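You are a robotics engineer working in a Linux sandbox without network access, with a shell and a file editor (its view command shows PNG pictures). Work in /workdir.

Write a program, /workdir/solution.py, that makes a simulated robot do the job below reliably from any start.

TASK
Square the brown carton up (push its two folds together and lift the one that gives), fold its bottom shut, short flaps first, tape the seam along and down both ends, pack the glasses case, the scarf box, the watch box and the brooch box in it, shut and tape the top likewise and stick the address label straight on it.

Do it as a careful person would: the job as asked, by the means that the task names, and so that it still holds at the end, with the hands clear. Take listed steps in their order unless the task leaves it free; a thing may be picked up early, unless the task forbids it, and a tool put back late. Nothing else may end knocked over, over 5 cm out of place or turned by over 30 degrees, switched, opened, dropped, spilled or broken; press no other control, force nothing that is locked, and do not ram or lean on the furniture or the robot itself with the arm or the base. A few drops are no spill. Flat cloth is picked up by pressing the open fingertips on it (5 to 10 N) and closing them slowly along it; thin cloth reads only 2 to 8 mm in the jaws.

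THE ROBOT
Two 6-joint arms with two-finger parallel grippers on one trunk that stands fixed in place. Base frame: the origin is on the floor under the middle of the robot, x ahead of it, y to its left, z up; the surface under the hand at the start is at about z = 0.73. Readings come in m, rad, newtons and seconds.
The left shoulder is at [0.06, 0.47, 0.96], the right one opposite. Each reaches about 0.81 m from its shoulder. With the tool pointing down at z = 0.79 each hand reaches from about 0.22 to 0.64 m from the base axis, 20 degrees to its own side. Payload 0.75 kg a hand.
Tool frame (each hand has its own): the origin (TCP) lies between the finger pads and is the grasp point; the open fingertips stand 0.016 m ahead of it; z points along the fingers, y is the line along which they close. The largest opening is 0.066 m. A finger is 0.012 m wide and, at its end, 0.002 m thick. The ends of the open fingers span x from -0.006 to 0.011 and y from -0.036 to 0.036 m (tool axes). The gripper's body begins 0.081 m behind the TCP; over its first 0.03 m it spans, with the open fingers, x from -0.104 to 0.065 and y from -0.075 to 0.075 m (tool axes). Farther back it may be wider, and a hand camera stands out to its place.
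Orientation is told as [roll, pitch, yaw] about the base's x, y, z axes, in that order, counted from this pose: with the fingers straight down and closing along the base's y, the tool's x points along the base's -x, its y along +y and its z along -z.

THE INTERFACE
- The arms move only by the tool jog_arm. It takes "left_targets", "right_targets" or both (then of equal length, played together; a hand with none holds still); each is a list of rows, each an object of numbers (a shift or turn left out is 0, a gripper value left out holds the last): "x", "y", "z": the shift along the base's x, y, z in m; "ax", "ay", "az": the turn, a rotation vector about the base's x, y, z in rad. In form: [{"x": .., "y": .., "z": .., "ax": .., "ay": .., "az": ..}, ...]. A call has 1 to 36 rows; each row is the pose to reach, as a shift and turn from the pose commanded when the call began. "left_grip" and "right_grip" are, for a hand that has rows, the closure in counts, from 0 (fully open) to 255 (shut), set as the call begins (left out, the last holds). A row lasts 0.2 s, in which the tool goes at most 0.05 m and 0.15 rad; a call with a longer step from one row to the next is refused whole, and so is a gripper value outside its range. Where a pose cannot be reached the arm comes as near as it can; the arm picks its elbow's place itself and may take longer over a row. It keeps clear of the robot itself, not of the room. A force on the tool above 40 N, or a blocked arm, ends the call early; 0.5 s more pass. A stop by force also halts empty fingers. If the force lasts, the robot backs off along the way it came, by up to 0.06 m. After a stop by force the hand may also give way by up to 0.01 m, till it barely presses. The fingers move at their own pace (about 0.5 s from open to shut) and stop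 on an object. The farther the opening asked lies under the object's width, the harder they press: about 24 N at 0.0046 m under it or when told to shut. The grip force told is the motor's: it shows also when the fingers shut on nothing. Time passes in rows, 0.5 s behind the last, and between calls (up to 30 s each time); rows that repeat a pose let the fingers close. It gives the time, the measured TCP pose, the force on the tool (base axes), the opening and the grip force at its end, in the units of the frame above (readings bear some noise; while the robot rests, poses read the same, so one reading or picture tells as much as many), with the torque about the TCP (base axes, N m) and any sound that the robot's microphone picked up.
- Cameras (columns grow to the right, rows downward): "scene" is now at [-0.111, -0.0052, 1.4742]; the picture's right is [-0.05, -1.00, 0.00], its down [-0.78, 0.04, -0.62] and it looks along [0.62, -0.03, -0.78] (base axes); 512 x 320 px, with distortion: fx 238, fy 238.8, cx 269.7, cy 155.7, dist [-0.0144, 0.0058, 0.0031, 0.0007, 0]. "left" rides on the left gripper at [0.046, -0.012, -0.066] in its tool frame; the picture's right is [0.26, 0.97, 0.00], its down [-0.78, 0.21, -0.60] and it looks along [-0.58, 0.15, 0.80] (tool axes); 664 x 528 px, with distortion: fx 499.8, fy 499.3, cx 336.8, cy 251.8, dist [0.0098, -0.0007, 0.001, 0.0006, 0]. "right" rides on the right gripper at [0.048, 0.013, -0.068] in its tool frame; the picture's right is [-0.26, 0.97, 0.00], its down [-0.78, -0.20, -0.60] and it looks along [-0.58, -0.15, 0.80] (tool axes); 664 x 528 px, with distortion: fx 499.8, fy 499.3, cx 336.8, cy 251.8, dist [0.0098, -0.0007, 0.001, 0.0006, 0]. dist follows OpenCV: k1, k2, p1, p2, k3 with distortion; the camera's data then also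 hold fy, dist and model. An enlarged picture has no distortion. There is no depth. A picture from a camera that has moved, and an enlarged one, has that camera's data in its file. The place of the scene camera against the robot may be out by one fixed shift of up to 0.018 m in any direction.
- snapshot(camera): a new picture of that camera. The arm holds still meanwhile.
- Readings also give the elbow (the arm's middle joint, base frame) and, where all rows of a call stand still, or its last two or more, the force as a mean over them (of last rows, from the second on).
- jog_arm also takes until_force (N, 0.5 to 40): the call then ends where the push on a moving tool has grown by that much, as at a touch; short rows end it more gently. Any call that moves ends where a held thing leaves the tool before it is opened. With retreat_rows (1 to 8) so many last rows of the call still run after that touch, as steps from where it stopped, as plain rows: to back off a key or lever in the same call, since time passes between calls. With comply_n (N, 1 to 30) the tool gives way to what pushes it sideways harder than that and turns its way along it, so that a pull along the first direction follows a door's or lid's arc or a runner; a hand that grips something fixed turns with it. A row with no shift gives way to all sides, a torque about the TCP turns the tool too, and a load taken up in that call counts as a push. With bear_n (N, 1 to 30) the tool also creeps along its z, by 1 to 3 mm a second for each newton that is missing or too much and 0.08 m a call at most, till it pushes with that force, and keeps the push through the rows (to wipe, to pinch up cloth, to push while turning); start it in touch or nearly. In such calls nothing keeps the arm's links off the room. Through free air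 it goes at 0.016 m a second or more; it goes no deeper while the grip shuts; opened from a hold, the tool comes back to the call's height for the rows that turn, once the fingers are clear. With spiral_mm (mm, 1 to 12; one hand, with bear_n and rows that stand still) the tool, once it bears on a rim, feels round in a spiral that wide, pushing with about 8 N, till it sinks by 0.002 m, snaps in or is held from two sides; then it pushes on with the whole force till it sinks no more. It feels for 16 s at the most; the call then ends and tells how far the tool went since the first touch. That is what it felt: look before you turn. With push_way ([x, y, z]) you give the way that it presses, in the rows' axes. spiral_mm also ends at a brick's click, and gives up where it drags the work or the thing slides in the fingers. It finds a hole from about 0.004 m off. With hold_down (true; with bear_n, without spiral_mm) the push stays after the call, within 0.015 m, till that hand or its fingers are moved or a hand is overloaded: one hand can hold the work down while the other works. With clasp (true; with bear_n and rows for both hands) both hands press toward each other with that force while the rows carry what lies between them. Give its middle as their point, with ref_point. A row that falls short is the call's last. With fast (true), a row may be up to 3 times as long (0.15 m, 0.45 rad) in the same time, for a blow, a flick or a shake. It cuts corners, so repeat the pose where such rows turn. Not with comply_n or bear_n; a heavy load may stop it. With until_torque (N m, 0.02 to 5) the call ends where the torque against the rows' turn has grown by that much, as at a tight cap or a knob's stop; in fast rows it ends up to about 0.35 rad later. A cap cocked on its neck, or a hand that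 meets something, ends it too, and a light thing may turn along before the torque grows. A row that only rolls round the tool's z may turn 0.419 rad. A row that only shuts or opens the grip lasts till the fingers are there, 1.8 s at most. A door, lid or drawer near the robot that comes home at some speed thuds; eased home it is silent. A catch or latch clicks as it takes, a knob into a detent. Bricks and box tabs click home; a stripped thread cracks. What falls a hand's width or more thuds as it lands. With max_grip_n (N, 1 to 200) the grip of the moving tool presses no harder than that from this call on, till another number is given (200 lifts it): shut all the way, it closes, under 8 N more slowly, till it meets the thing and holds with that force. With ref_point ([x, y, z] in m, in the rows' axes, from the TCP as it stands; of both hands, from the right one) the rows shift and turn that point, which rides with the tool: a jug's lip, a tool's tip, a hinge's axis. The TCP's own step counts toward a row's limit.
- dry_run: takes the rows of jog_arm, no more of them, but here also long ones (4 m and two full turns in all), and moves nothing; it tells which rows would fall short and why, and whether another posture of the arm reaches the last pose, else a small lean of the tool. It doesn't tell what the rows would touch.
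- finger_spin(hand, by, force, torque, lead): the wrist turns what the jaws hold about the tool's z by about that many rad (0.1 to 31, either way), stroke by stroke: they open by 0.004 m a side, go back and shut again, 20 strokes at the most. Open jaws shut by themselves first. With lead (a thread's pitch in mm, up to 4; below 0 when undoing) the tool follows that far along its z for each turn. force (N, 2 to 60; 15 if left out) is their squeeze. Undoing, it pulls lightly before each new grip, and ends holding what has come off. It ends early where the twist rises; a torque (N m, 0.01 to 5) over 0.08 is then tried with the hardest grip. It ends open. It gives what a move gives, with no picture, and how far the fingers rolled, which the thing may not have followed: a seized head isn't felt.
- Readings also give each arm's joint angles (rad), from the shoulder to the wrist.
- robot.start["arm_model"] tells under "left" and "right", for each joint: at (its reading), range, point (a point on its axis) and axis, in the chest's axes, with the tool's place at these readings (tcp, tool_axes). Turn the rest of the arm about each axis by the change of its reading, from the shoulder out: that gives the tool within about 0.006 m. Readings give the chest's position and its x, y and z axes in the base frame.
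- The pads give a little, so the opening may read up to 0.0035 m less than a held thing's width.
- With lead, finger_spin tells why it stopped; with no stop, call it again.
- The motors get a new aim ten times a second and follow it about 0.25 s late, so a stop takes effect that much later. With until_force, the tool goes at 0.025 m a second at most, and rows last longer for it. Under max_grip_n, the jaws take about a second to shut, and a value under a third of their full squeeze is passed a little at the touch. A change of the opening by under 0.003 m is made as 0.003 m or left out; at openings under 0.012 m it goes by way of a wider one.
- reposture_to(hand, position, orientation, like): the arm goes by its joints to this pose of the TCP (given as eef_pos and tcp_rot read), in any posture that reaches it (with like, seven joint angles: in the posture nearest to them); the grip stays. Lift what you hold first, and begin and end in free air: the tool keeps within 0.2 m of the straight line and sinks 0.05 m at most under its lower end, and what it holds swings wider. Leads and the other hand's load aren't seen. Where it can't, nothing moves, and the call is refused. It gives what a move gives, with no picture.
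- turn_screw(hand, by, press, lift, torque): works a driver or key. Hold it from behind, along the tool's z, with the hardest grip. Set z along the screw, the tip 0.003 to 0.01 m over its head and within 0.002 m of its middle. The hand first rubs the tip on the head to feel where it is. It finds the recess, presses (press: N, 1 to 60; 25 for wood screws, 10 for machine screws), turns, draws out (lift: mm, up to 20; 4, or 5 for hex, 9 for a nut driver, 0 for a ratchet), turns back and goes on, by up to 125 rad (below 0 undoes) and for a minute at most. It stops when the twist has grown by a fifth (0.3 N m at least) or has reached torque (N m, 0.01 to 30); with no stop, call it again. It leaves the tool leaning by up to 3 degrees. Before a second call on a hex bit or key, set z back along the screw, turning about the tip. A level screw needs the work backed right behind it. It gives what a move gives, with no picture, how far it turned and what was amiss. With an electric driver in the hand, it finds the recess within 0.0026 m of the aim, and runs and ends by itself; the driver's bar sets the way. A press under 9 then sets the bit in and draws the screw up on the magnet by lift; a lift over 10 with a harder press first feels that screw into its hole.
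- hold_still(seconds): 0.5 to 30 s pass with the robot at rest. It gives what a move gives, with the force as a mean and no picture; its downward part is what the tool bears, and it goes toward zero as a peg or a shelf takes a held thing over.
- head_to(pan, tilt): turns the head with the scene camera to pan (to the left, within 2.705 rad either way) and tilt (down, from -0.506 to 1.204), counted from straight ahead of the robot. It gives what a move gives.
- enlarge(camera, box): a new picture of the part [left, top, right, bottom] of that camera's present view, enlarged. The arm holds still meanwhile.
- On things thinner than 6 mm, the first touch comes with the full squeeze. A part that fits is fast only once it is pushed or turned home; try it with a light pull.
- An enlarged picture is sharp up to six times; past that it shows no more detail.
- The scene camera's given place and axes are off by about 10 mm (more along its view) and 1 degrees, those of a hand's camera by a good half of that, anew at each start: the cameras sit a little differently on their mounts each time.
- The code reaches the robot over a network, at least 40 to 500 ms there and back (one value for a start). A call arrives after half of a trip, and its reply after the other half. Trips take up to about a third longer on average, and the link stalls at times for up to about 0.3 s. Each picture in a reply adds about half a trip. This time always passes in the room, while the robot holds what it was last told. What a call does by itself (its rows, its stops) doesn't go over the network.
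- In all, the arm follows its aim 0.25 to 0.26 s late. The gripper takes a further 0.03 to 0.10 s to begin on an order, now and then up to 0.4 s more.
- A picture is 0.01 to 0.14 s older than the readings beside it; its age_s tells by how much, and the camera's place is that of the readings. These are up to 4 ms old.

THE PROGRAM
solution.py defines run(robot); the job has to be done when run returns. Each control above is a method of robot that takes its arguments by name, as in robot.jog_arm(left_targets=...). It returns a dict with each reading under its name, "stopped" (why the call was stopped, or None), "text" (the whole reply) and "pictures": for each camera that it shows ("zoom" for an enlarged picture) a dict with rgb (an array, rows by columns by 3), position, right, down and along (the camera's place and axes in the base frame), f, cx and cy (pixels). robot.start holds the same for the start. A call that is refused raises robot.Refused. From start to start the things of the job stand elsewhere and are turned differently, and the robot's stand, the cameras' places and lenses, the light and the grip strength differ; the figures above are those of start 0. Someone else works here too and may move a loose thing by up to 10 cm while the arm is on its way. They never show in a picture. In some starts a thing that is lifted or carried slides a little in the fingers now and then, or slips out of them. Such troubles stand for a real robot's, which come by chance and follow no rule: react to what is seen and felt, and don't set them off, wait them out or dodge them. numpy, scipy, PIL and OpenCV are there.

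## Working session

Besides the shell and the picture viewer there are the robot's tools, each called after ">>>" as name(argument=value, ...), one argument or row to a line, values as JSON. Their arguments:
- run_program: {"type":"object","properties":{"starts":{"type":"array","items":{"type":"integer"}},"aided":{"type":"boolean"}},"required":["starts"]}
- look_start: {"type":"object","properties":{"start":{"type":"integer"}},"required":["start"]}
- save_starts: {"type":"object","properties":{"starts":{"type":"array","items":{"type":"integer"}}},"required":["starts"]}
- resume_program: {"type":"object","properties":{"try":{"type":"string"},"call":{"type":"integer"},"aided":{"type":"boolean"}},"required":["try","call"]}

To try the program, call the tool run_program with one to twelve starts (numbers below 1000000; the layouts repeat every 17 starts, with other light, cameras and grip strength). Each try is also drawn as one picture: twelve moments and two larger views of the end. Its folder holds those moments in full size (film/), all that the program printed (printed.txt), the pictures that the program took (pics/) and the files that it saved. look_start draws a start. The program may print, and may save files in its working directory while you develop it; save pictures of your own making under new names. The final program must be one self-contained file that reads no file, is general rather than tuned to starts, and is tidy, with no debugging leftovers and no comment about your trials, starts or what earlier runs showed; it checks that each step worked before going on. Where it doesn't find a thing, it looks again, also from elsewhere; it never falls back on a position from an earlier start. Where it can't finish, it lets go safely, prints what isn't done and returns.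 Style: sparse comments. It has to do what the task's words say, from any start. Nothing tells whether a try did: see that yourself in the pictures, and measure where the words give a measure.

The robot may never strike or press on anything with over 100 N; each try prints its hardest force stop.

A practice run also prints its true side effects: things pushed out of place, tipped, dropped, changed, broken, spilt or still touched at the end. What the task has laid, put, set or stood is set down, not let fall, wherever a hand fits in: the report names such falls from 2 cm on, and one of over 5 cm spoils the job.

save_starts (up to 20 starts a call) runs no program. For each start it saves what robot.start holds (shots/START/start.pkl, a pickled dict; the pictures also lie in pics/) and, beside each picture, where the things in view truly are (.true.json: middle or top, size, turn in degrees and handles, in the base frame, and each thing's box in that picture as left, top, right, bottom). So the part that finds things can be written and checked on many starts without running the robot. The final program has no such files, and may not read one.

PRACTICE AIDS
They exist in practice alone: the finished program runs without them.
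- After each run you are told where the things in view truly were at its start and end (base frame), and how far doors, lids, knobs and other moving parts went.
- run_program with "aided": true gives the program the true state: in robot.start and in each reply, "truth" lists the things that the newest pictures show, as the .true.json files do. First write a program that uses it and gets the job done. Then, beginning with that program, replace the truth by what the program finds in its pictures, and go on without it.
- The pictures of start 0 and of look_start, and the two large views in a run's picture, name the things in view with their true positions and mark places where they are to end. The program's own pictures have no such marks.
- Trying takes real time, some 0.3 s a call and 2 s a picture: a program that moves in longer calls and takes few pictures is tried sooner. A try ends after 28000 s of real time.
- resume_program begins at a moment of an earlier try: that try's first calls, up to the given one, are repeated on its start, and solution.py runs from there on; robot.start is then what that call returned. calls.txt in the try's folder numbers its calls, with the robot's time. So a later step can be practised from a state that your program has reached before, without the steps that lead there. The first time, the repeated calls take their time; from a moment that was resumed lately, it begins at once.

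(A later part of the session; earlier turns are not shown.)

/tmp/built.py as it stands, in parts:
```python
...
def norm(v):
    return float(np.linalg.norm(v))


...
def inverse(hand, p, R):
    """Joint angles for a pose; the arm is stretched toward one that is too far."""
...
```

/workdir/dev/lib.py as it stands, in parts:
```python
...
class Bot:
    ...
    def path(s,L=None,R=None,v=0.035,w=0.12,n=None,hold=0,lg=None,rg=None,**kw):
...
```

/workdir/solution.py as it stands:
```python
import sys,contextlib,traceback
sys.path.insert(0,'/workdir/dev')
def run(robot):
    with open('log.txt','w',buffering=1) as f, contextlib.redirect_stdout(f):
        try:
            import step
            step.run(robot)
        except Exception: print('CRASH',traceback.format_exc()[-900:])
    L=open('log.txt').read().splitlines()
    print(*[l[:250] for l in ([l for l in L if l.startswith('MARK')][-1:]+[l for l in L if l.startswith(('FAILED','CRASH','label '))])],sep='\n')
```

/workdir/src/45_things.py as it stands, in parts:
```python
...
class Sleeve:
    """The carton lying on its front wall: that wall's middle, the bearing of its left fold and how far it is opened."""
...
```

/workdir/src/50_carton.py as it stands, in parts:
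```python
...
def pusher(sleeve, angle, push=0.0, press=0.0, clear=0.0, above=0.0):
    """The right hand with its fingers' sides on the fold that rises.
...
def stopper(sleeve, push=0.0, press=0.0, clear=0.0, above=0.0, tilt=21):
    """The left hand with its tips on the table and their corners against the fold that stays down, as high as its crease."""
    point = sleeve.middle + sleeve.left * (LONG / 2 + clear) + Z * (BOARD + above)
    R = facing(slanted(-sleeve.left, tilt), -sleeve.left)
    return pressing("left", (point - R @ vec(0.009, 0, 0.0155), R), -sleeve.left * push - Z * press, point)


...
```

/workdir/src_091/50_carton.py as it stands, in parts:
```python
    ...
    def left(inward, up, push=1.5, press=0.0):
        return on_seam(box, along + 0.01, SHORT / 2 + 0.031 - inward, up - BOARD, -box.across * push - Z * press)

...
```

```bash
cd /workdir && cat src/10_geometry.py && cat src/90_job.py && cat build.py
```

```text
"""Squares, folds, tapes, packs and labels a carton with two arms."""
import contextlib
import itertools

import cv2
import numpy as np
from scipy.optimize import least_squares
from scipy.spatial.transform import Rotation

HANDS = ("left", "right")
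SIDE = {"left": 1, "right": -1}
TABLE = 0.73
FULL = 0.066
X, Y, Z = np.eye(3)
DOWN = np.diag([-1.0, 1.0, -1.0])
rad = np.radians


class Failed(Exception):
    """A step did not work and trying again has not helped."""


def vec(*a):
    return np.array(a[0] if len(a) == 1 else a, float)


def norm(v):
    return float(np.linalg.norm(v))


def unit(v):
    return vec(v) / norm(v)


def wrap(a, period=2 * np.pi):
    return (a + period / 2) % period - period / 2


def heading(a):
    return vec(np.cos(a), np.sin(a), 0)


def bearing(v):
    return float(np.arctan2(v[1], v[0]))


def turn(v):
    return Rotation.from_rotvec(v).as_matrix()


def rotvec(R):
    return Rotation.from_matrix(R).as_rotvec()


def spin(axis, a):
    """Rotation matrices about base axis 0, 1 or 2."""
    a = np.asarray(a, float)
    R = np.zeros(a.shape + (3, 3))
    i, j = (axis + 1) % 3, (axis + 2) % 3
    R[..., axis, axis] = 1
    R[..., i, i] = R[..., j, j] = np.cos(a)
    R[..., j, i] = np.sin(a)
    R[..., i, j] = -np.sin(a)
    return R


def rx(a):
    return spin(0, a)


def ry(a):
    return spin(1, a)


def rz(a):
    return spin(2, a)


def facing(z, x):
    """Tool axes with the fingers along z and the tool's x as near x as can be."""
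    z = unit(z)
    x = unit(x - z * (x @ z))
    return np.c_[x, np.cross(z, x), z]


def slanted(way, degrees):
    """Downward, leaning by so many degrees toward a level way."""
    return unit(way) * np.sin(rad(degrees)) - Z * np.cos(rad(degrees))


def tip_at(point, R):
    return point - 0.016 * R[:, 2], R


def between(a, b, t):
    return a[0] + (b[0] - a[0]) * t, turn(rotvec(b[1] @ a[1].T) * t) @ a[1]


# Arm kinematics

LOWER = vec(-3.0, -1.8, 0.035, -2.92, 0.15, -2.92)
UPPER = vec(3.0, 1.2217, 3.106, 2.92, 2.199, 2.92)
STIFFNESS = vec(62, 220, 200, 20, 40, 15)
SAG = vec(0, 0.035, 0.03, 0.07, 0.035, 0)
FRICTION = vec(2.4, 0, 4.4, 3.3, 4.3, 3) / 1000
LOAD_FRICTION = vec(0, 0.027, 0.0086, 0, 0, 0)
UPPER_ARM = vec(0.0595, 0, 0.3)


def shoulder(hand):
    return vec(0.06, 0.47 * SIDE[hand], 0.96)


def chain(hand, q):
    """TCP, tool axes, elbow and wrist for one or many sets of joint angles."""
    q, s = np.asarray(q), -SIDE[hand]
    R = rz(s * q[..., 0]) @ ry(q[..., 1])
    elbow = shoulder(hand) + R @ UPPER_ARM
    R = R @ ry(q[..., 2])
    wrist = elbow + 0.3 * R[..., 2]
    R = R @ rz(s * q[..., 3]) @ ry(q[..., 4]) @ rz(s * q[..., 5])
    return wrist + 0.2 * R[..., 2], R, elbow, wrist


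def forward(hand, q):
    return chain(hand, q)[:2]


def inverse(hand, p, R):
    """Joint angles for a pose; the arm is stretched toward one that is too far."""
    w = p - 0.2 * R[:, 2] - shoulder(hand)
    link, kink = norm(UPPER_ARM), np.arctan2(UPPER_ARM[0], UPPER_ARM[2])
    bend = np.arccos(np.clip((w @ w - link ** 2 - 0.09) / (0.6 * link), -1, 1))
    lean = np.arctan2(norm(w[:2]), w[2]) - np.arctan2(0.3 * np.sin(bend), link + 0.3 * np.cos(bend))
    M = (rz(bearing(w)) @ ry(lean + bend)).T @ R
    s = -SIDE[hand]
    return vec(s * bearing(w), lean - kink, bend + kink, s * np.arctan2(M[1, 2], M[0, 2]),
               np.arccos(np.clip(M[2, 2], -1, 1)), s * np.arctan2(M[2, 1], -M[2, 0]))


def slack(hand, pose):
    """How far, in rad, the nearest joint is from its end or the arm from being stretched."""
    q = inverse(hand, *pose)
    return min((q - LOWER).min(), (UPPER - q).min(), (q[2] - 0.33) / 2)


def levers(hand, q, local):
    """How a point on the tool moves with each joint."""
    p, R = forward(hand, q + np.eye(7, 6) * 1e-5)
    points = p + R @ local
    return (points[:6] - points[6]) / 1e-5


def pressing(hand, pose, force, point):
    """The pose to command so that the soft arm, held at this pose, exerts this force at a point."""
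    q = inverse(hand, *pose)
    return forward(hand, q + levers(hand, q, pose[1].T @ (point - pose[0])) @ force / STIFFNESS)


# Clearance: the arm is a set of balls, the room a set of upright boxes

HAND_BALLS = vec([(0, s * y, z, r) for s in (-1, 1) for y, z, r in
                  ((0.028, 0.006, 0.012), (0.034, -0.02, 0.018), (0.04, -0.05, 0.026), (0.05, -0.1, 0.03))]
                 + [(0, 0, -0.1, 0.035), (-0.05, 0, -0.1, 0.03), (-0.08, 0, -0.1, 0.028),
                    (0.046, 0, -0.072, 0.024), (0, 0, -0.15, 0.042), (0, 0, -0.2, 0.042)])


def balls(hand, q, load=()):
    p, R, elbow, wrist = chain(hand, np.atleast_2d(q))
    local = np.vstack([HAND_BALLS, *load])
    t = np.linspace(0, 0.85, 6)[:, None]
    centres = np.concatenate([p[:, None] + np.einsum("nij,kj->nki", R, local[:, :3]),
                              elbow[:, None] + t * (wrist - elbow)[:, None]], 1)
    return centres, np.r_[local[:, 3], np.full(len(t), 0.04)]


def block(centre, yaw, half_x, half_y, top):
    return vec(centre[0], centre[1], yaw, half_x, half_y, top)


def gap_to_blocks(centres, radii, blocks):
    b = vec(blocks)
    d = centres[..., None, :2] - b[:, :2]
    c, s = np.cos(b[:, 2]), np.sin(b[:, 2])
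    out = np.stack([abs(d[..., 0] * c + d[..., 1] * s) - b[:, 3], abs(d[..., 1] * c - d[..., 0] * s) - b[:, 4],
                    centres[..., None, 2] - b[:, 5]])
    gap = np.linalg.norm(np.maximum(out, 0), axis=0) + np.minimum(out.max(0), 0)
    return (gap.min(-1) - radii).min(-1)


def hand_points(opening):
    """The hand in finer detail than its balls."""
    fingers = [(x, s * (opening / 2 + 0.001 + min(0.46 * d, 0.026)), 0.016 - d, 0.001) for d in (0, 0.012, 0.025, 0.04, 0.055, 0.065)
               for x in (-0.41 * d, 0.004, 0.009 + 0.2 * d + 0.007 * (d > 0.06)) for s in (-1, 1)]
    body = [(x, y, -0.082, 0.01) for x in (-0.012, 0.012) for y in np.linspace(-0.066, 0.066, 5)]
    return np.vstack([fingers, body, (0.054, 0, -0.085, 0.02), (-0.05, 0, -0.11, 0.025), (-0.085, 0, -0.105, 0.024), HAND_BALLS[-2:]])


def clearance(hand, pose, blocks, points=hand_points(FULL)):
    centres, radii = balls(hand, inverse(hand, *pose))
    centres = np.vstack([pose[0] + points[:, :3] @ pose[1].T, centres[0, len(HAND_BALLS):]])
    return gap_to_blocks(centres, np.r_[points[:, 3], radii[len(HAND_BALLS):]], blocks)


def gap_between(a, b):
    d = np.linalg.norm(a[0][:, :, None] - b[0][:, None], axis=-1) - a[1][:, None] - b[1]
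    return d.min((1, 2))


def joint_line(points, step):
    out = [points[0][None]]
        n = int(abs(b - a).max() / step) + 1
        out.append(a + (b - a) * np.arange(1, n + 1)[:, None] / n)
    return np.vstack(out)


# The job. Each step begins by looking, so that it can be done again after a hitch.


def stand(rig):
    review_items(rig)
    if isinstance(rig.things["carton"], Sleeve):
        square_up(rig)
        stand_on_top(rig, rig.things["carton"], free_place(rig, 0.41, -0.18, 90, HIGH_RIM).middle)


def swing_bottom(rig):
    rig.park("left")
    slide(rig, rig.things["carton"].near_yaw(rad(125)), free_place(rig, 0.4, -0.17, 158, HIGH_RIM, play=0.015), (0, 1))


def swing_top(rig):
    rig.park("left")
    slide(rig, rig.things["carton"].near_yaw(0), free_place(rig, 0.42, -0.155, -22, LOW_RIM, play=0.015), (-1, 0))


def seal(rig, packed):
    box = rig.things["carton"].near_yaw(0)
    held = box.flaps.min() > 80 and seam_taped(rig, find_box(rig, box, free=HANDS)).sum() > 3
    if not held:
        fold_long_flaps(rig, packed)
    tape_seam(rig, not held)
    rig.park(*HANDS)
    rig.note("taped", 3)


def turn_up(rig):
    review_items(rig)
    if rig.things["carton"].rim > LOW_RIM:
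        turn_over(rig, rig.things["carton"].near_yaw(0), free_place(rig, 0.42, -0.21, -5, LOW_RIM))


STEPS = [("find the things", take_stock),
         ("square the carton up", square_up),
         ("stand it on its top", stand),
         ("fold the bottom's short flaps", lambda rig: fold_short_flaps(rig, False)),
         ("turn it for taping", swing_bottom),
         ("shut and tape the bottom", lambda rig: seal(rig, False)),
         ("turn it upright", turn_up),
         ("spread the top's long flaps", splay_long_flaps),
         ("pack the four things", pack),
         ("turn it for taping", swing_top),
         ("fold the top's short flaps", lambda rig: fold_short_flaps(rig, True)),
         ("shut and tape the top", lambda rig: seal(rig, True)),
         ("stick the label on", stick_label)]


def make_safe(rig):
    """Lays the tape gun back, lets go of the rest and parks the hands."""
    for _ in range(3):
        if rig.gun and holding(rig, "right"):
            with contextlib.suppress(Failed):
                rig.resync("right")
                rig.shift("right", Z * (0.05 if rig.aim["right"][0][2] < 1.15 else -0.05), speed=0.015)
            with contextlib.suppress(Failed):
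                put_gun_back(rig)
    rig.gun = None
    for hand in HANDS[::-1]:
        with contextlib.suppress(Failed):
            rig.withdraw(hand)


def attempt(rig, step):
    for _ in range(3):
        try:
            step(rig)
            return True
        except (Failed, rig.robot.Refused) as trouble:
            print("Trouble:", trouble)
            print([f"{f.name}:{f.lineno}" for f in __import__("traceback").extract_tb(trouble.__traceback__)[1:]])  #dev
            rig.note("trouble")
            make_safe(rig)
    return False


def run(robot):
    rig = Rig(robot)
    for n, (_, step) in enumerate(STEPS):
        if not attempt(rig, step):
            print("Not done:", "; ".join(name for name, _ in STEPS[n:]))
            return
    print("The carton is packed, taped and labelled.")
"""Joins src/*.py into solution.py without the practice lines."""
import glob,re,ast,sys
out=[]
for f in sorted(glob.glob('/workdir/src/*.py')):
    for l in open(f).read().splitlines():
        if l.endswith('#dev') or re.match(r'\s*(rig\.note|gshow|lshow|mark|fine)\(',l): continue
        out.append(l)
s='\n'.join(out).rstrip()+'\n'
s=re.sub(r'\n{4,}','\n\n\n',s)
ast.parse(s)
assert not re.search(r'#dev|\.note\(|gshow|lshow|\bmark\(|\bfine\(',s)
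open(sys.argv[1] if len(sys.argv)>1 else '/workdir/solution.py','w').write(s); print(len(out),'lines')
```

```bash
cd /workdir && cat dev/env.py | head -80; ls; ls shots | head -30; cat dev/job.py
```

```text
"""dev harness: loads src/*.py into this namespace and adds state saving and truth"""
import glob,os,pickle,time,sys
for _f in sorted(glob.glob('/workdir/src/*.py')): exec(compile(open(_f).read(),_f,'exec'))
np.set_printoptions(precision=3,suppress=True,linewidth=170)
deg=np.degrees
class Spy:
    def __init__(s,robot):
        s._r=robot; s.start=robot.start; s.Refused=robot.Refused; s.n=0; s.truth={}; s.fresh={}; s.last=robot.start; s.log=[]; s._take(robot.start)
    def _take(s,r):
        if 'left_eef_pos' in r: s.last=r
        for t in r.get('truth') or []: s.truth[t['name']]=t
        if r.get('truth') and r.get('pictures'): s.fresh={t['name']:t for t in r['truth']}
    def __getattr__(s,k):
        f=getattr(s._r,k)
        def g(**kw):
            s.n+=1
            try: r=f(**kw)
            except s.Refused as e: print(f'   [{s.n}] REFUSED {k}',str(e)[:200]); raise
            s._take(r)
            extra=[l for l in r['text'].split('\n') if l and not l.startswith(('time','left_','right_','chest','head','left joints','right joints','stops so far','hardest'))]
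            if extra and k not in('snapshot','enlarge','head_to'): print(f'   [{s.n}]>>',' | '.join(extra).replace('the force on the tool changed by as much as was asked; the commanded pose now lies on the row\'s line, as far along as the tool got','touch')[:200])
            if r.get('stopped') and 'left_force' in r: print('     F',r['left_force'],r['right_force'],'qL',r['left_joint angles'],'qR',r['right_joint angles'])
            return r
        return g
def _key(r): return vec(r['time'],*r['left_eef_pos'],*r['right_eef_pos'])
def mark(rig,name):
    spy=rig.robot; rig.now=spy.hold_still(seconds=0.5)
    d={k:v for k,v in rig.__dict__.items() if k!='robot'}
    pickle.dump((d,spy.n,spy.truth),open('/workdir/state/%s.pkl'%'_'.join(map(str,_key(rig.now))),'wb')); print(f'MARK {name} call {spy.n} t={rig.now["time"]}')
def begin(robot,cls=None):
    spy=Spy(robot); cls=cls or Rig
    if robot.start['time']==0: return cls(spy)
    me=_key(robot.start); c=[]
    for f in glob.glob('/workdir/state/*.pkl'):
        d=abs(vec([float(x) for x in os.path.basename(f)[:-4].split('_')])-me)
        if d[1:].max()<0.02 and d[0]<30: c.append((round(d[1:].max()*1000+d[0],1),-os.path.getmtime(f),f))
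    d,spy.n,t=pickle.load(open(min(c)[2],'rb')); spy.truth={**t,**spy.truth}; print('resumed, mismatch',min(c)[0])
    rig=cls.__new__(cls); rig.__dict__.update(d); rig.robot=spy; rig.now=robot.start
    rig.rips=getattr(rig,'rips',0); rig.contrast=getattr(rig,'contrast',0.046); rig.home=getattr(rig,'home',None)
    if 'drift' not in d:
        rig.drift={h:np.zeros(6) for h in HANDS}; rig.trim={h:np.zeros(6) for h in HANDS}; rig.weight={h:(0.,np.zeros(3)) for h in HANDS}
    return rig
def say(rig,tag='',hs=HANDS):
    for h in hs:
        p,R=rig.pose(h)
        print(f"[{rig.robot.n}] {tag} {h[0]} p={p} e={((p-rig.aim[h][0])*1000).round()} er={deg(rotvec(R@rig.aim[h][1].T)).round()} F={vec(rig.now[h+'_force']).round()} w={rig.width(h)}".replace(". "," ").replace(".]","]").replace("  "," "))
def cframe(rig):
    """carton centre and axes (to left wall, to back wall, to top) from the newest truth"""
    T={k.replace('brown carton','').strip():v for k,v in rig.robot.fresh.items() if k.startswith('brown carton')}
    M={'':(0,-.0867,0),'back wall':(0,.0867,0),'left wall':(.1218,0,0),'right wall':(-.1218,0,0)}
    a=[];w=[]
    for k,v in M.items():
        if k in T: a.append(v); w.append(T[k]['centre'])
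    for s,m in (('front',(0,-.0867,.051)),('back',(0,.0867,.051)),('left',(.1218,0,.047)),('right',(-.1218,0,.047))):
        for e,g in (('top',1),('bottom',-1)):
            k=f'{s} {e} flap'
            if k in T: a.append((m[0],m[1],m[2]*g)); w.append(T[k]['pivot'])
    if len(a)<3: return np.zeros(3),np.eye(3)
    a=vec(a);w=vec(w); R=Rotation.align_vectors(w-w.mean(0),a-a.mean(0))[0].as_matrix()
    return w.mean(0)-R@a.mean(0),R
def cshow(rig,tag=''):
    c,R=cframe(rig); o=[]; F=rig.robot.fresh
    for n in ('left wall','left bottom','right bottom','front bottom','back bottom','left top','right top','front top','back top'):
        t=F.get('brown carton '+n+('' if 'wall' in n else ' flap'))
        if n=='left wall' and not t: t=F.get('brown carton right wall')
        o.append('%.0f'%t['now'] if t else '?')
    print(f'{tag}:',f'c={c} long={R[:,0].round(2)} up={R[:,2].round(2)}' if o[0]=='?' or abs(float(o[0])-90)<15 else '',f'wall {o[0]} B',*o[1:5],'T',*o[5:]); return c,R
def _note(rig,tag,times=2.2):
    rig.zoom(vec(0.42,-0.17,0.87),times)
    if tag in('touch','lifted','in','dragged'): print(tag,end=' ')
    else: cshow(rig,tag)
    if getattr(rig,'verbose',1): say(rig,'')
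    if tag in('touch','lifted','in','out','dragged'):
        h=[h for h in HANDS if norm(rig.aim[h][0]-PARK[h][0])>.05]; say(rig,'',h)
        near=[t for n,t in rig.robot.fresh.items() if n in ITEMS and h and norm(vec(t['centre'])-rig.pose(h[0])[0])<.1]
        if tag in('lifted','in'): print('     ',*[f"{t['name'][:5]} {t['centre']} {t['yaw']} tilt {t['tilt']}" for t in near])
Rig.note=_note
def now(rig,n):
    t=rig.robot.fresh.get('brown carton '+n) or rig.robot.truth.get('brown carton '+n); return t['now']
def gshow(tp,tag=''):
build.py
data
dev
pics
runs
shots
solution.py
src
src_091
start0
state
v
0
1
10
11
12
13
14
15
16
2
3
4
5
6
7
8
9
from env import *
import env,traceback
VERBOSE=0
def run(robot,upto=99,stage=None):
    rig=begin(robot); rig.verbose=VERBOSE; rig.showfit=0; rig.blocks.update(ROOM)
    if stage is not None: rig.stage=stage
    for i,(name,step) in enumerate(env.STEPS[:upto]):
        if i<getattr(rig,'stage',0): continue
        t=time.process_time()
        if not attempt(rig,step): print('FAILED',name); return
        rig.stage=i+1; mark(rig,f'{i}:{name.replace(" ","_")} cpu {time.process_time()-t:.0f}')
```

```bash
cd /workdir && ls runs 2>/dev/null | tail -8; ls -d */ | head -30; grep -l "Squaring again" -r --include=log.txt . | tail -20
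```

```text
113_start42
113_start43
113_start44
113_start45
113_start46
113_start47
114_start44
115_start43
data/
dev/
pics/
runs/
shots/
src/
src_091/
start0/
state/
v/
./runs/105_start25/log.txt
./runs/091_start11/log.txt
./runs/104_start8/log.txt
./runs/091_start9/log.txt
./runs/113_start43/log.txt
./runs/110_start26/log.txt
./runs/104_start9/log.txt
./runs/104_start7/log.txt
```

```bash
cd /workdir && grep -H -B3 -A2 "Squaring again" runs/11*/log.txt runs/105*/log.txt | cut -c1-200; cat > /tmp/lag.py <<'E'
import sys; sys.path.insert(0,'/workdir/dev')
from env import *
import glob,json
for s in range(17):
    f=glob.glob(f'/workdir/shots/{s}/pics/*scene*.true.json')
    T=json.load(open(f[0]))
    T=T if isinstance(T,list) else T.get('things',T)
    st=pickle.load(open(f'/workdir/shots/{s}/start.pkl','rb'))
    c=[t for t in T if t['name']=='brown carton']
    print(s,c[0].get('centre'),c[0].get('yaw'))
E
python /tmp/lag.py; grep -n "class Sleeve" -A28 src/45_things.py
```

```text
runs/110_start26/log.txt-raised -2:  wall 2 B 0 ? 0 0 T 0 ? 0 0
runs/110_start26/log.txt-   [96]>> stopped in row 20 (right hand): the arm was blocked (hand on something outside); the commanded pose is now the measured one
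runs/110_start26/log.txt-     F [0.5, -0.9, -0.7] [-4.8, -1.3, 0.9] qL [0.937, 0.752, 0.0, 1.569, 0.072, 0.454, 2.902] qR [0.213, 0.88, 0.0, 1.223, 0.075, 1.035, 1.258]
runs/110_start26/log.txt:Squaring again: stopped in row 20 (right hand): the arm was blocked (hand on something outside); the commanded pose is now the measured one
runs/110_start26/log.txt-squeezed:  wall 6 B 0 -0 0 0 T 0 ? ? 0
runs/110_start26/log.txt-   [116]>> stopped in row 4 (right hand): the arm was blocked (hand on something outside); the commanded pose is now the measured one
runs/110_start26/log.txt-     F [0.4, 0.5, -0.9] [-5.7, -1.6, 1.0] qL [0.918, 0.747, 0.0, 1.606, 0.148, 0.382, 2.786] qR [0.206, 0.834, 0.0, 1.285, 0.079, 1.023, 1.276]
runs/110_start26/log.txt:Squaring again: stopped in row 4 (right hand): the arm was blocked (hand on something outside); the commanded pose is now the measured one
runs/110_start26/log.txt-   [134]>> stopped in row 23 (right hand): the arm was blocked (hand on something outside); the commanded pose is now the measured one
runs/110_start26/log.txt-     F [0.7, -0.8, -1.2] [-5.1, -2.3, 0.6] qL [0.895, 0.737, 0.0, 1.653, 0.283, 0.293, 2.618] qR [0.202, 0.836, 0.0, 1.309, 0.084, 0.993, 1.292]
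runs/110_start26/log.txt:Squaring again: stopped in row 23 (right hand): the arm was blocked (hand on something outside); the commanded pose is now the measured one
runs/110_start26/log.txt-   [152]>> stopped in row 19 (right hand): the arm was blocked (hand on something outside); the commanded pose is now the measured one
runs/110_start26/log.txt-     F [-0.1, -0.5, -0.4] [-2.5, -2.1, -0.4] qL [0.888, 0.775, 0.0, 1.522, 0.138, 0.499, 2.724] qR [0.202, 0.817, 0.0, 1.349, 0.079, 0.972, 1.321]
runs/110_start26/log.txt:Squaring again: stopped in row 19 (right hand): the arm was blocked (hand on something outside); the commanded pose is now the measured one
runs/110_start26/log.txt-squeezed:  wall 4 B 0 -0 ? 0 T 0 ? 0 0
runs/110_start26/log.txt-raised 9:  wall 27 B 0 -0 ? 0 T 0 ? 0 0
--
runs/113_start43/log.txt-MARK 0:find_the_things cpu 13 call 47 t=87.8
runs/113_start43/log.txt-   [74]>> stopped in row 19 (right hand): the arm was blocked (hand on something outside); the commanded pose is now the measured one
runs/113_start43/log.txt-     F [1.6, -1.3, -0.1] [-5.6, -1.5, -0.2] qL [0.932, 0.756, 0.0, 1.583, 0.122, 0.391, 2.834] qR [0.201, 0.859, 0.0, 1.255, 0.066, 1.025, 1.258]
runs/113_start43/log.txt:Squaring again: stopped in row 19 (right hand): the arm was blocked (hand on something outside); the commanded pose is now the measured one
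runs/113_start43/log.txt-squeezed:  wall 2 B 0 ? 0 0 T 0 ? 0 0
runs/113_start43/log.txt-   [101]>> stopped in row 3 (right hand): the arm was blocked (hand on something outside); the commanded pose is now the measured one
runs/113_start43/log.txt-     F [1.5, -0.3, -1.6] [-3.4, -1.1, 0.6] qL [0.932, 0.768, 0.0, 1.538, 0.089, 0.471, 2.843] qR [0.19, 0.798, 0.0, 1.361, 0.084, 0.977, 1.272]
runs/113_start43/log.txt:Squaring again: stopped in row 3 (right hand): the arm was blocked (hand on something outside); the commanded pose is now the measured one
runs/113_start43/log.txt-squeezed:  wall 5 B 0 -0 ? 0 T 0 ? 0 0
runs/113_start43/log.txt-raised 7:  wall 27 B 0 -0 ? 0 T 0 ? 0 0
--
runs/105_start25/log.txt-MARK 0:find_the_things cpu 10 call 47 t=94.2
runs/105_start25/log.txt-   [49] miss carton #1 [0.84  0.698]
runs/105_start25/log.txt:Squaring again: the left hand cannot reach [ 0.5  -0.01  0.75]
runs/105_start25/log.txt-squeezed:  wall 2 B 0 -0 0 0 T 0 ? ? 0
runs/105_start25/log.txt-raised -18:  wall 2 B 0 -0 0 0 T 0 ? 0 0
runs/105_start25/log.txt-stood:  wall 2 B 0 -0 0 0 T 0 ? 0 0
runs/105_start25/log.txt-alone:  wall 2 B 0 -0 0 0 T ? ? 0 0
runs/105_start25/log.txt-overbent:  wall 2 B 0 ? 0 0 T 0 ? 0 0
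runs/105_start25/log.txt:Squaring again: the left hand cannot reach [ 0.5  -0.01  0.77]
runs/105_start25/log.txt:Squaring again: the left hand cannot reach [ 0.5  -0.01  0.75]
runs/105_start25/log.txt-squeezed:  wall 2 B 0 -0 0 0 T 0 ? ? 0
runs/105_start25/log.txt-raised -16:  wall 2 B 0 -0 0 0 T 0 ? 0 0
runs/105_start25/log.txt-stood:  wall 2 B 0 -0 0 0 T 0 ? 0 0
runs/105_start25/log.txt-alone:  wall 2 B 0 -0 0 0 T ? ? ? 0
runs/105_start25/log.txt-overbent:  wall 2 B 0 ? 0 0 T 0 ? 0 0
runs/105_start25/log.txt:Squaring again: the left hand cannot reach [ 0.5  -0.01  0.77]
runs/105_start25/log.txt-   [156] miss carton #1 [0.803 0.79 ]
runs/105_start25/log.txt-   [157] miss carton #2 [0.826 0.81 ]
runs/105_start25/log.txt:Squaring again: the left hand cannot reach [ 0.49 -0.02  0.74]
runs/105_start25/log.txt-   [175] miss carton #1 [0.837 0.718]
runs/105_start25/log.txt-   [182] miss carton #1 [0.582 0.591]
runs/105_start25/log.txt-   [185] miss carton #1 [0.816 0.776]
runs/105_start25/log.txt:Squaring again: the left hand cannot reach [ 0.5  -0.01  0.77]
runs/105_start25/log.txt:Squaring again: the left hand cannot reach [ 0.5  -0.    0.75]
runs/105_start25/log.txt-Trouble: the carton does not open
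runs/105_start25/log.txt-['square_up:168']
runs/105_start25/log.txt-trouble: c=[0. 0. 0.] long=[1. 0. 0.] up=[0. 0. 1.] wall ? B ? 0 ? ? T ? ? ? ?
runs/105_start25/log.txt:Squaring again: the left hand cannot reach [ 0.5  -0.    0.75]
runs/105_start25/log.txt:Squaring again: the left hand cannot reach [ 0.5  -0.    0.75]
runs/105_start25/log.txt:Squaring again: the left hand cannot reach [ 0.5  -0.    0.75]
runs/105_start25/log.txt-squeezed:  wall 2 B 0 0 0 0 T 0 ? 0 0
runs/105_start25/log.txt-raised -46:  wall 2 B 0 0 0 0 T 0 ? 0 0
--
runs/105_start25/log.txt-   [430] miss carton #1 [0.735 0.614]
runs/105_start25/log.txt-   [431] miss carton #2 [0.722 0.624]
runs/105_start25/log.txt-   [451] miss carton #1 [0.838 0.799]
runs/105_start25/log.txt:Squaring again: the left hand cannot reach [ 0.5  -0.01  0.74]
runs/105_start25/log.txt-squeezed:  wall 2 B 0 0 0 0 T 0 ? ? -0
runs/105_start25/log.txt-raised -15:  wall 2 B 0 0 0 0 T 0 ? 0 -0
--
runs/105_start25/log.txt-   [544] miss carton #2 [0.76  0.721]
runs/105_start25/log.txt-   [548] miss carton #1 [0.83  0.772]
runs/105_start25/log.txt-   [549] miss carton #2 [0.833 0.784]
runs/105_start25/log.txt:Squaring again: the left hand cannot reach [ 0.49 -0.03  0.77]
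runs/105_start25/log.txt-   [561] miss carton #1 [0.818 0.767]
runs/105_start25/log.txt-   [562] miss carton #2 [0.838 0.798]
0 [0.343, -0.168, 0.732] -78.0
1 [0.437, -0.145, 0.732] -90.0
2 [0.438, -0.085, 0.732] -83.0
3 [0.487, -0.145, 0.732] -90.0
4 [0.379, -0.094, 0.732] -95.0
5 [0.487, -0.145, 0.732] -90.0
6 [0.487, -0.145, 0.732] -90.0
19:class Sleeve:
20-    """The carton lying on its front wall: that wall's middle, the bearing of its left fold and how far it is opened."""
21-
22-    name = "carton"
23-
24-    def __init__(self, middle, yaw, angle):
25-        self.middle, self.yaw, self.angle = vec(middle[0], middle[1], TABLE), yaw, angle
26-        self.left, self.axis = heading(yaw), heading(yaw - np.pi / 2)
27-        self.rise = SHORT * (Z * np.sin(angle) - self.left * np.cos(angle))
28-        self.centre = self.middle + self.rise / 2 + Z * BOARD
29-
30-    def parts(self):
31-        low = [self.middle + self.left * s * (LONG / 2 + BOARD * np.sin(self.angle)) for s in (-1, 1)]
32-        return [prism(low + [p + self.rise + Z * 2 * BOARD for p in low], *[self.axis * s * (WALL / 2 + FLAP) for s in (-1, 1)])]
33-
34-    def blocks(self):
35-        half = (LONG + abs(self.rise @ self.left)) / 2 + BOARD
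36-        return dict.fromkeys(CARTON, block(self.centre, self.yaw, half, WALL / 2 + FLAP, TABLE + self.rise[2] + 2 * BOARD))
37-
38-    def skin(self):
39-        """Points on its end walls and along its upper ridge."""
40-        return vec([self.middle + self.left * a * LONG / 2 + self.rise * t + self.axis * s * (WALL / 2 + FLAP) + Z * BOARD
41-                    for s in np.linspace(-1, 1, 10) for a, t in [(a, t) for a in (-1, 1) for t in (0, 0.2, 0.4, 0.7, 1)] + [(0, 0), (0, 1)]])
42-
43-
44-class Box:
45-    """The carton standing with an end up: middle, bearing of its long side and height of its rim.
46-
47-    Its flaps, ahead, left, behind and right, are bent inward by so many degrees."""Traceback (most recent call last):
  File "/tmp/lag.py", line 10, in <module>
    print(s,c[0].get('centre'),c[0].get('yaw'))
            ~^^^
IndexError: list index out of range
```

```bash
cd /workdir && cat > /tmp/lag.py <<'E'
import sys; sys.path.insert(0,'/workdir/dev')
from env import *
for x in (0.36,0.42,0.46,0.5):
    o=[]
    for yaw in (75,90,105,117):
        s=Sleeve((x,-0.05),rad(yaw),FLAT)
        most=min(15, 6.5 / (s.middle[0] - 0.29 * s.left[0] - 0.06))
        a,b=pusher(s,5,most),pusher(s,5,0)
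        c,d=stopper(s,.8*most,3),stopper(s,0,0)
        dq=inverse('right',*a)-inverse('right',*b)
        o.append(f'{most:4.1f} R{norm(a[0]-b[0])*1000:3.0f} ({dq[0]:.3f}) L{norm(c[0]-d[0])*1000:3.0f}')
    print(x,' | '.join(o))
E
python /tmp/lag.py; head -30 runs/115_start43/log.txt | cut -c1-200; grep -h "raised" runs/113*/log.txt | cut -c1-30 | tr '\n' ';'
```

```text
0.36 15.0 R 25 (0.044) L 50 | 15.0 R 31 (0.072) L 33 | 15.0 R 51 (0.096) L 23 | 15.0 R 69 (0.111) L 24
0.42 15.0 R 29 (0.058) L 63 | 15.0 R 43 (0.087) L 43 | 14.9 R 67 (0.110) L 27 | 13.2 R 76 (0.109) L 20
0.46 15.0 R 34 (0.067) L 72 | 15.0 R 53 (0.097) L 51 | 13.7 R 72 (0.109) L 29 | 12.2 R 81 (0.108) L 18
0.5 15.0 R 41 (0.076) L 83 | 14.8 R 63 (0.105) L 59 | 12.6 R 77 (0.108) L 31 | 11.4 R 85 (0.107) L 18
resumed, mismatch 0.6
0.4 R [ 0.08  -0.032 -0.001  0.04   0.01   0.009] 0.054 [ 10.  -10.2  -2.6] L [ 0.018 -0.022 -0.026  0.008 -0.022  0.005] 0.031
0.6 R [ 0.098 -0.029 -0.     0.044  0.008  0.013] 0.062 [  8.7 -13.1  -1.5] L [ 0.022 -0.029 -0.029  0.006 -0.023  0.011] 0.036
0.7 R [ 0.108 -0.026  0.     0.049  0.002  0.013] 0.068 [  5.6 -15.6  -1.6] L [ 0.023 -0.032 -0.03   0.005 -0.022  0.014] 0.038
0.8 R [ 0.115 -0.023 -0.003  0.052  0.013  0.016] 0.071 [ 12.4 -14.5  -3.3] L [ 0.024 -0.032 -0.031  0.006 -0.024  0.013] 0.039
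0.9 R [ 0.121 -0.019 -0.004  0.057  0.016  0.019] 0.075 [ 11.7 -16.8  -0.9] L [ 0.025 -0.033 -0.032  0.009 -0.027  0.014] 0.041
1 R [ 0.129 -0.015 -0.005  0.059  0.017  0.021] 0.079 [  9.2 -17.3   0.5] L [ 0.026 -0.034 -0.034  0.013 -0.031  0.01 ] 0.043
1 R [ 0.129 -0.015 -0.007  0.059  0.017  0.021] 0.08 [  9.3 -17.3  -0.3] L [ 0.026 -0.034 -0.034  0.014 -0.031  0.01 ] 0.043
1 R [ 0.129 -0.015 -0.007  0.059  0.017  0.021] 0.08 [  8.4 -17.4  -0.5] L [ 0.026 -0.034 -0.032  0.014 -0.033  0.01 ] 0.043
   [74]>> stopped in row 3 (right hand): the arm was blocked (hand on something outside); the commanded pose is now the measured one
     F [1.9, -1.2, -1.0] [-0.8, -0.9, 0.3] qL [0.915, 0.766, 0.0, 1.557, 0.133, 0.415, 2.81] qR [0.199, 0.887, 0.0, 1.199, 0.073, 1.045, 1.251]
blocked at 1.1
raised 9:  wall 27 B 0 -0 0 0 ;raised 9:  wall 27 B 0 -0 0 0 ;raised 9:  wall 27 B 0 0 0 0 T;raised 9:  wall 27 B -0 -0 0 -;raised 10:  wall 27 B 0 -0 0 -;raised 11:  wall 27 B 0 -0 0 0;raised 9:  wall 27 B 0 -0 0 0 ;raised 7:  wall 27 B 0 -0 ? 0 ;raised 8:  wall 26 B 0 -0 ? 0 ;raised 9:  wall 27 B 0 -0 0 0 ;raised -1:  wall 2 B 0 -0 0 0 ;raised 9:  wall 27 B 0 -0 0 0 ;raised 10:  wall 27 B 0 -0 ? 0;
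```

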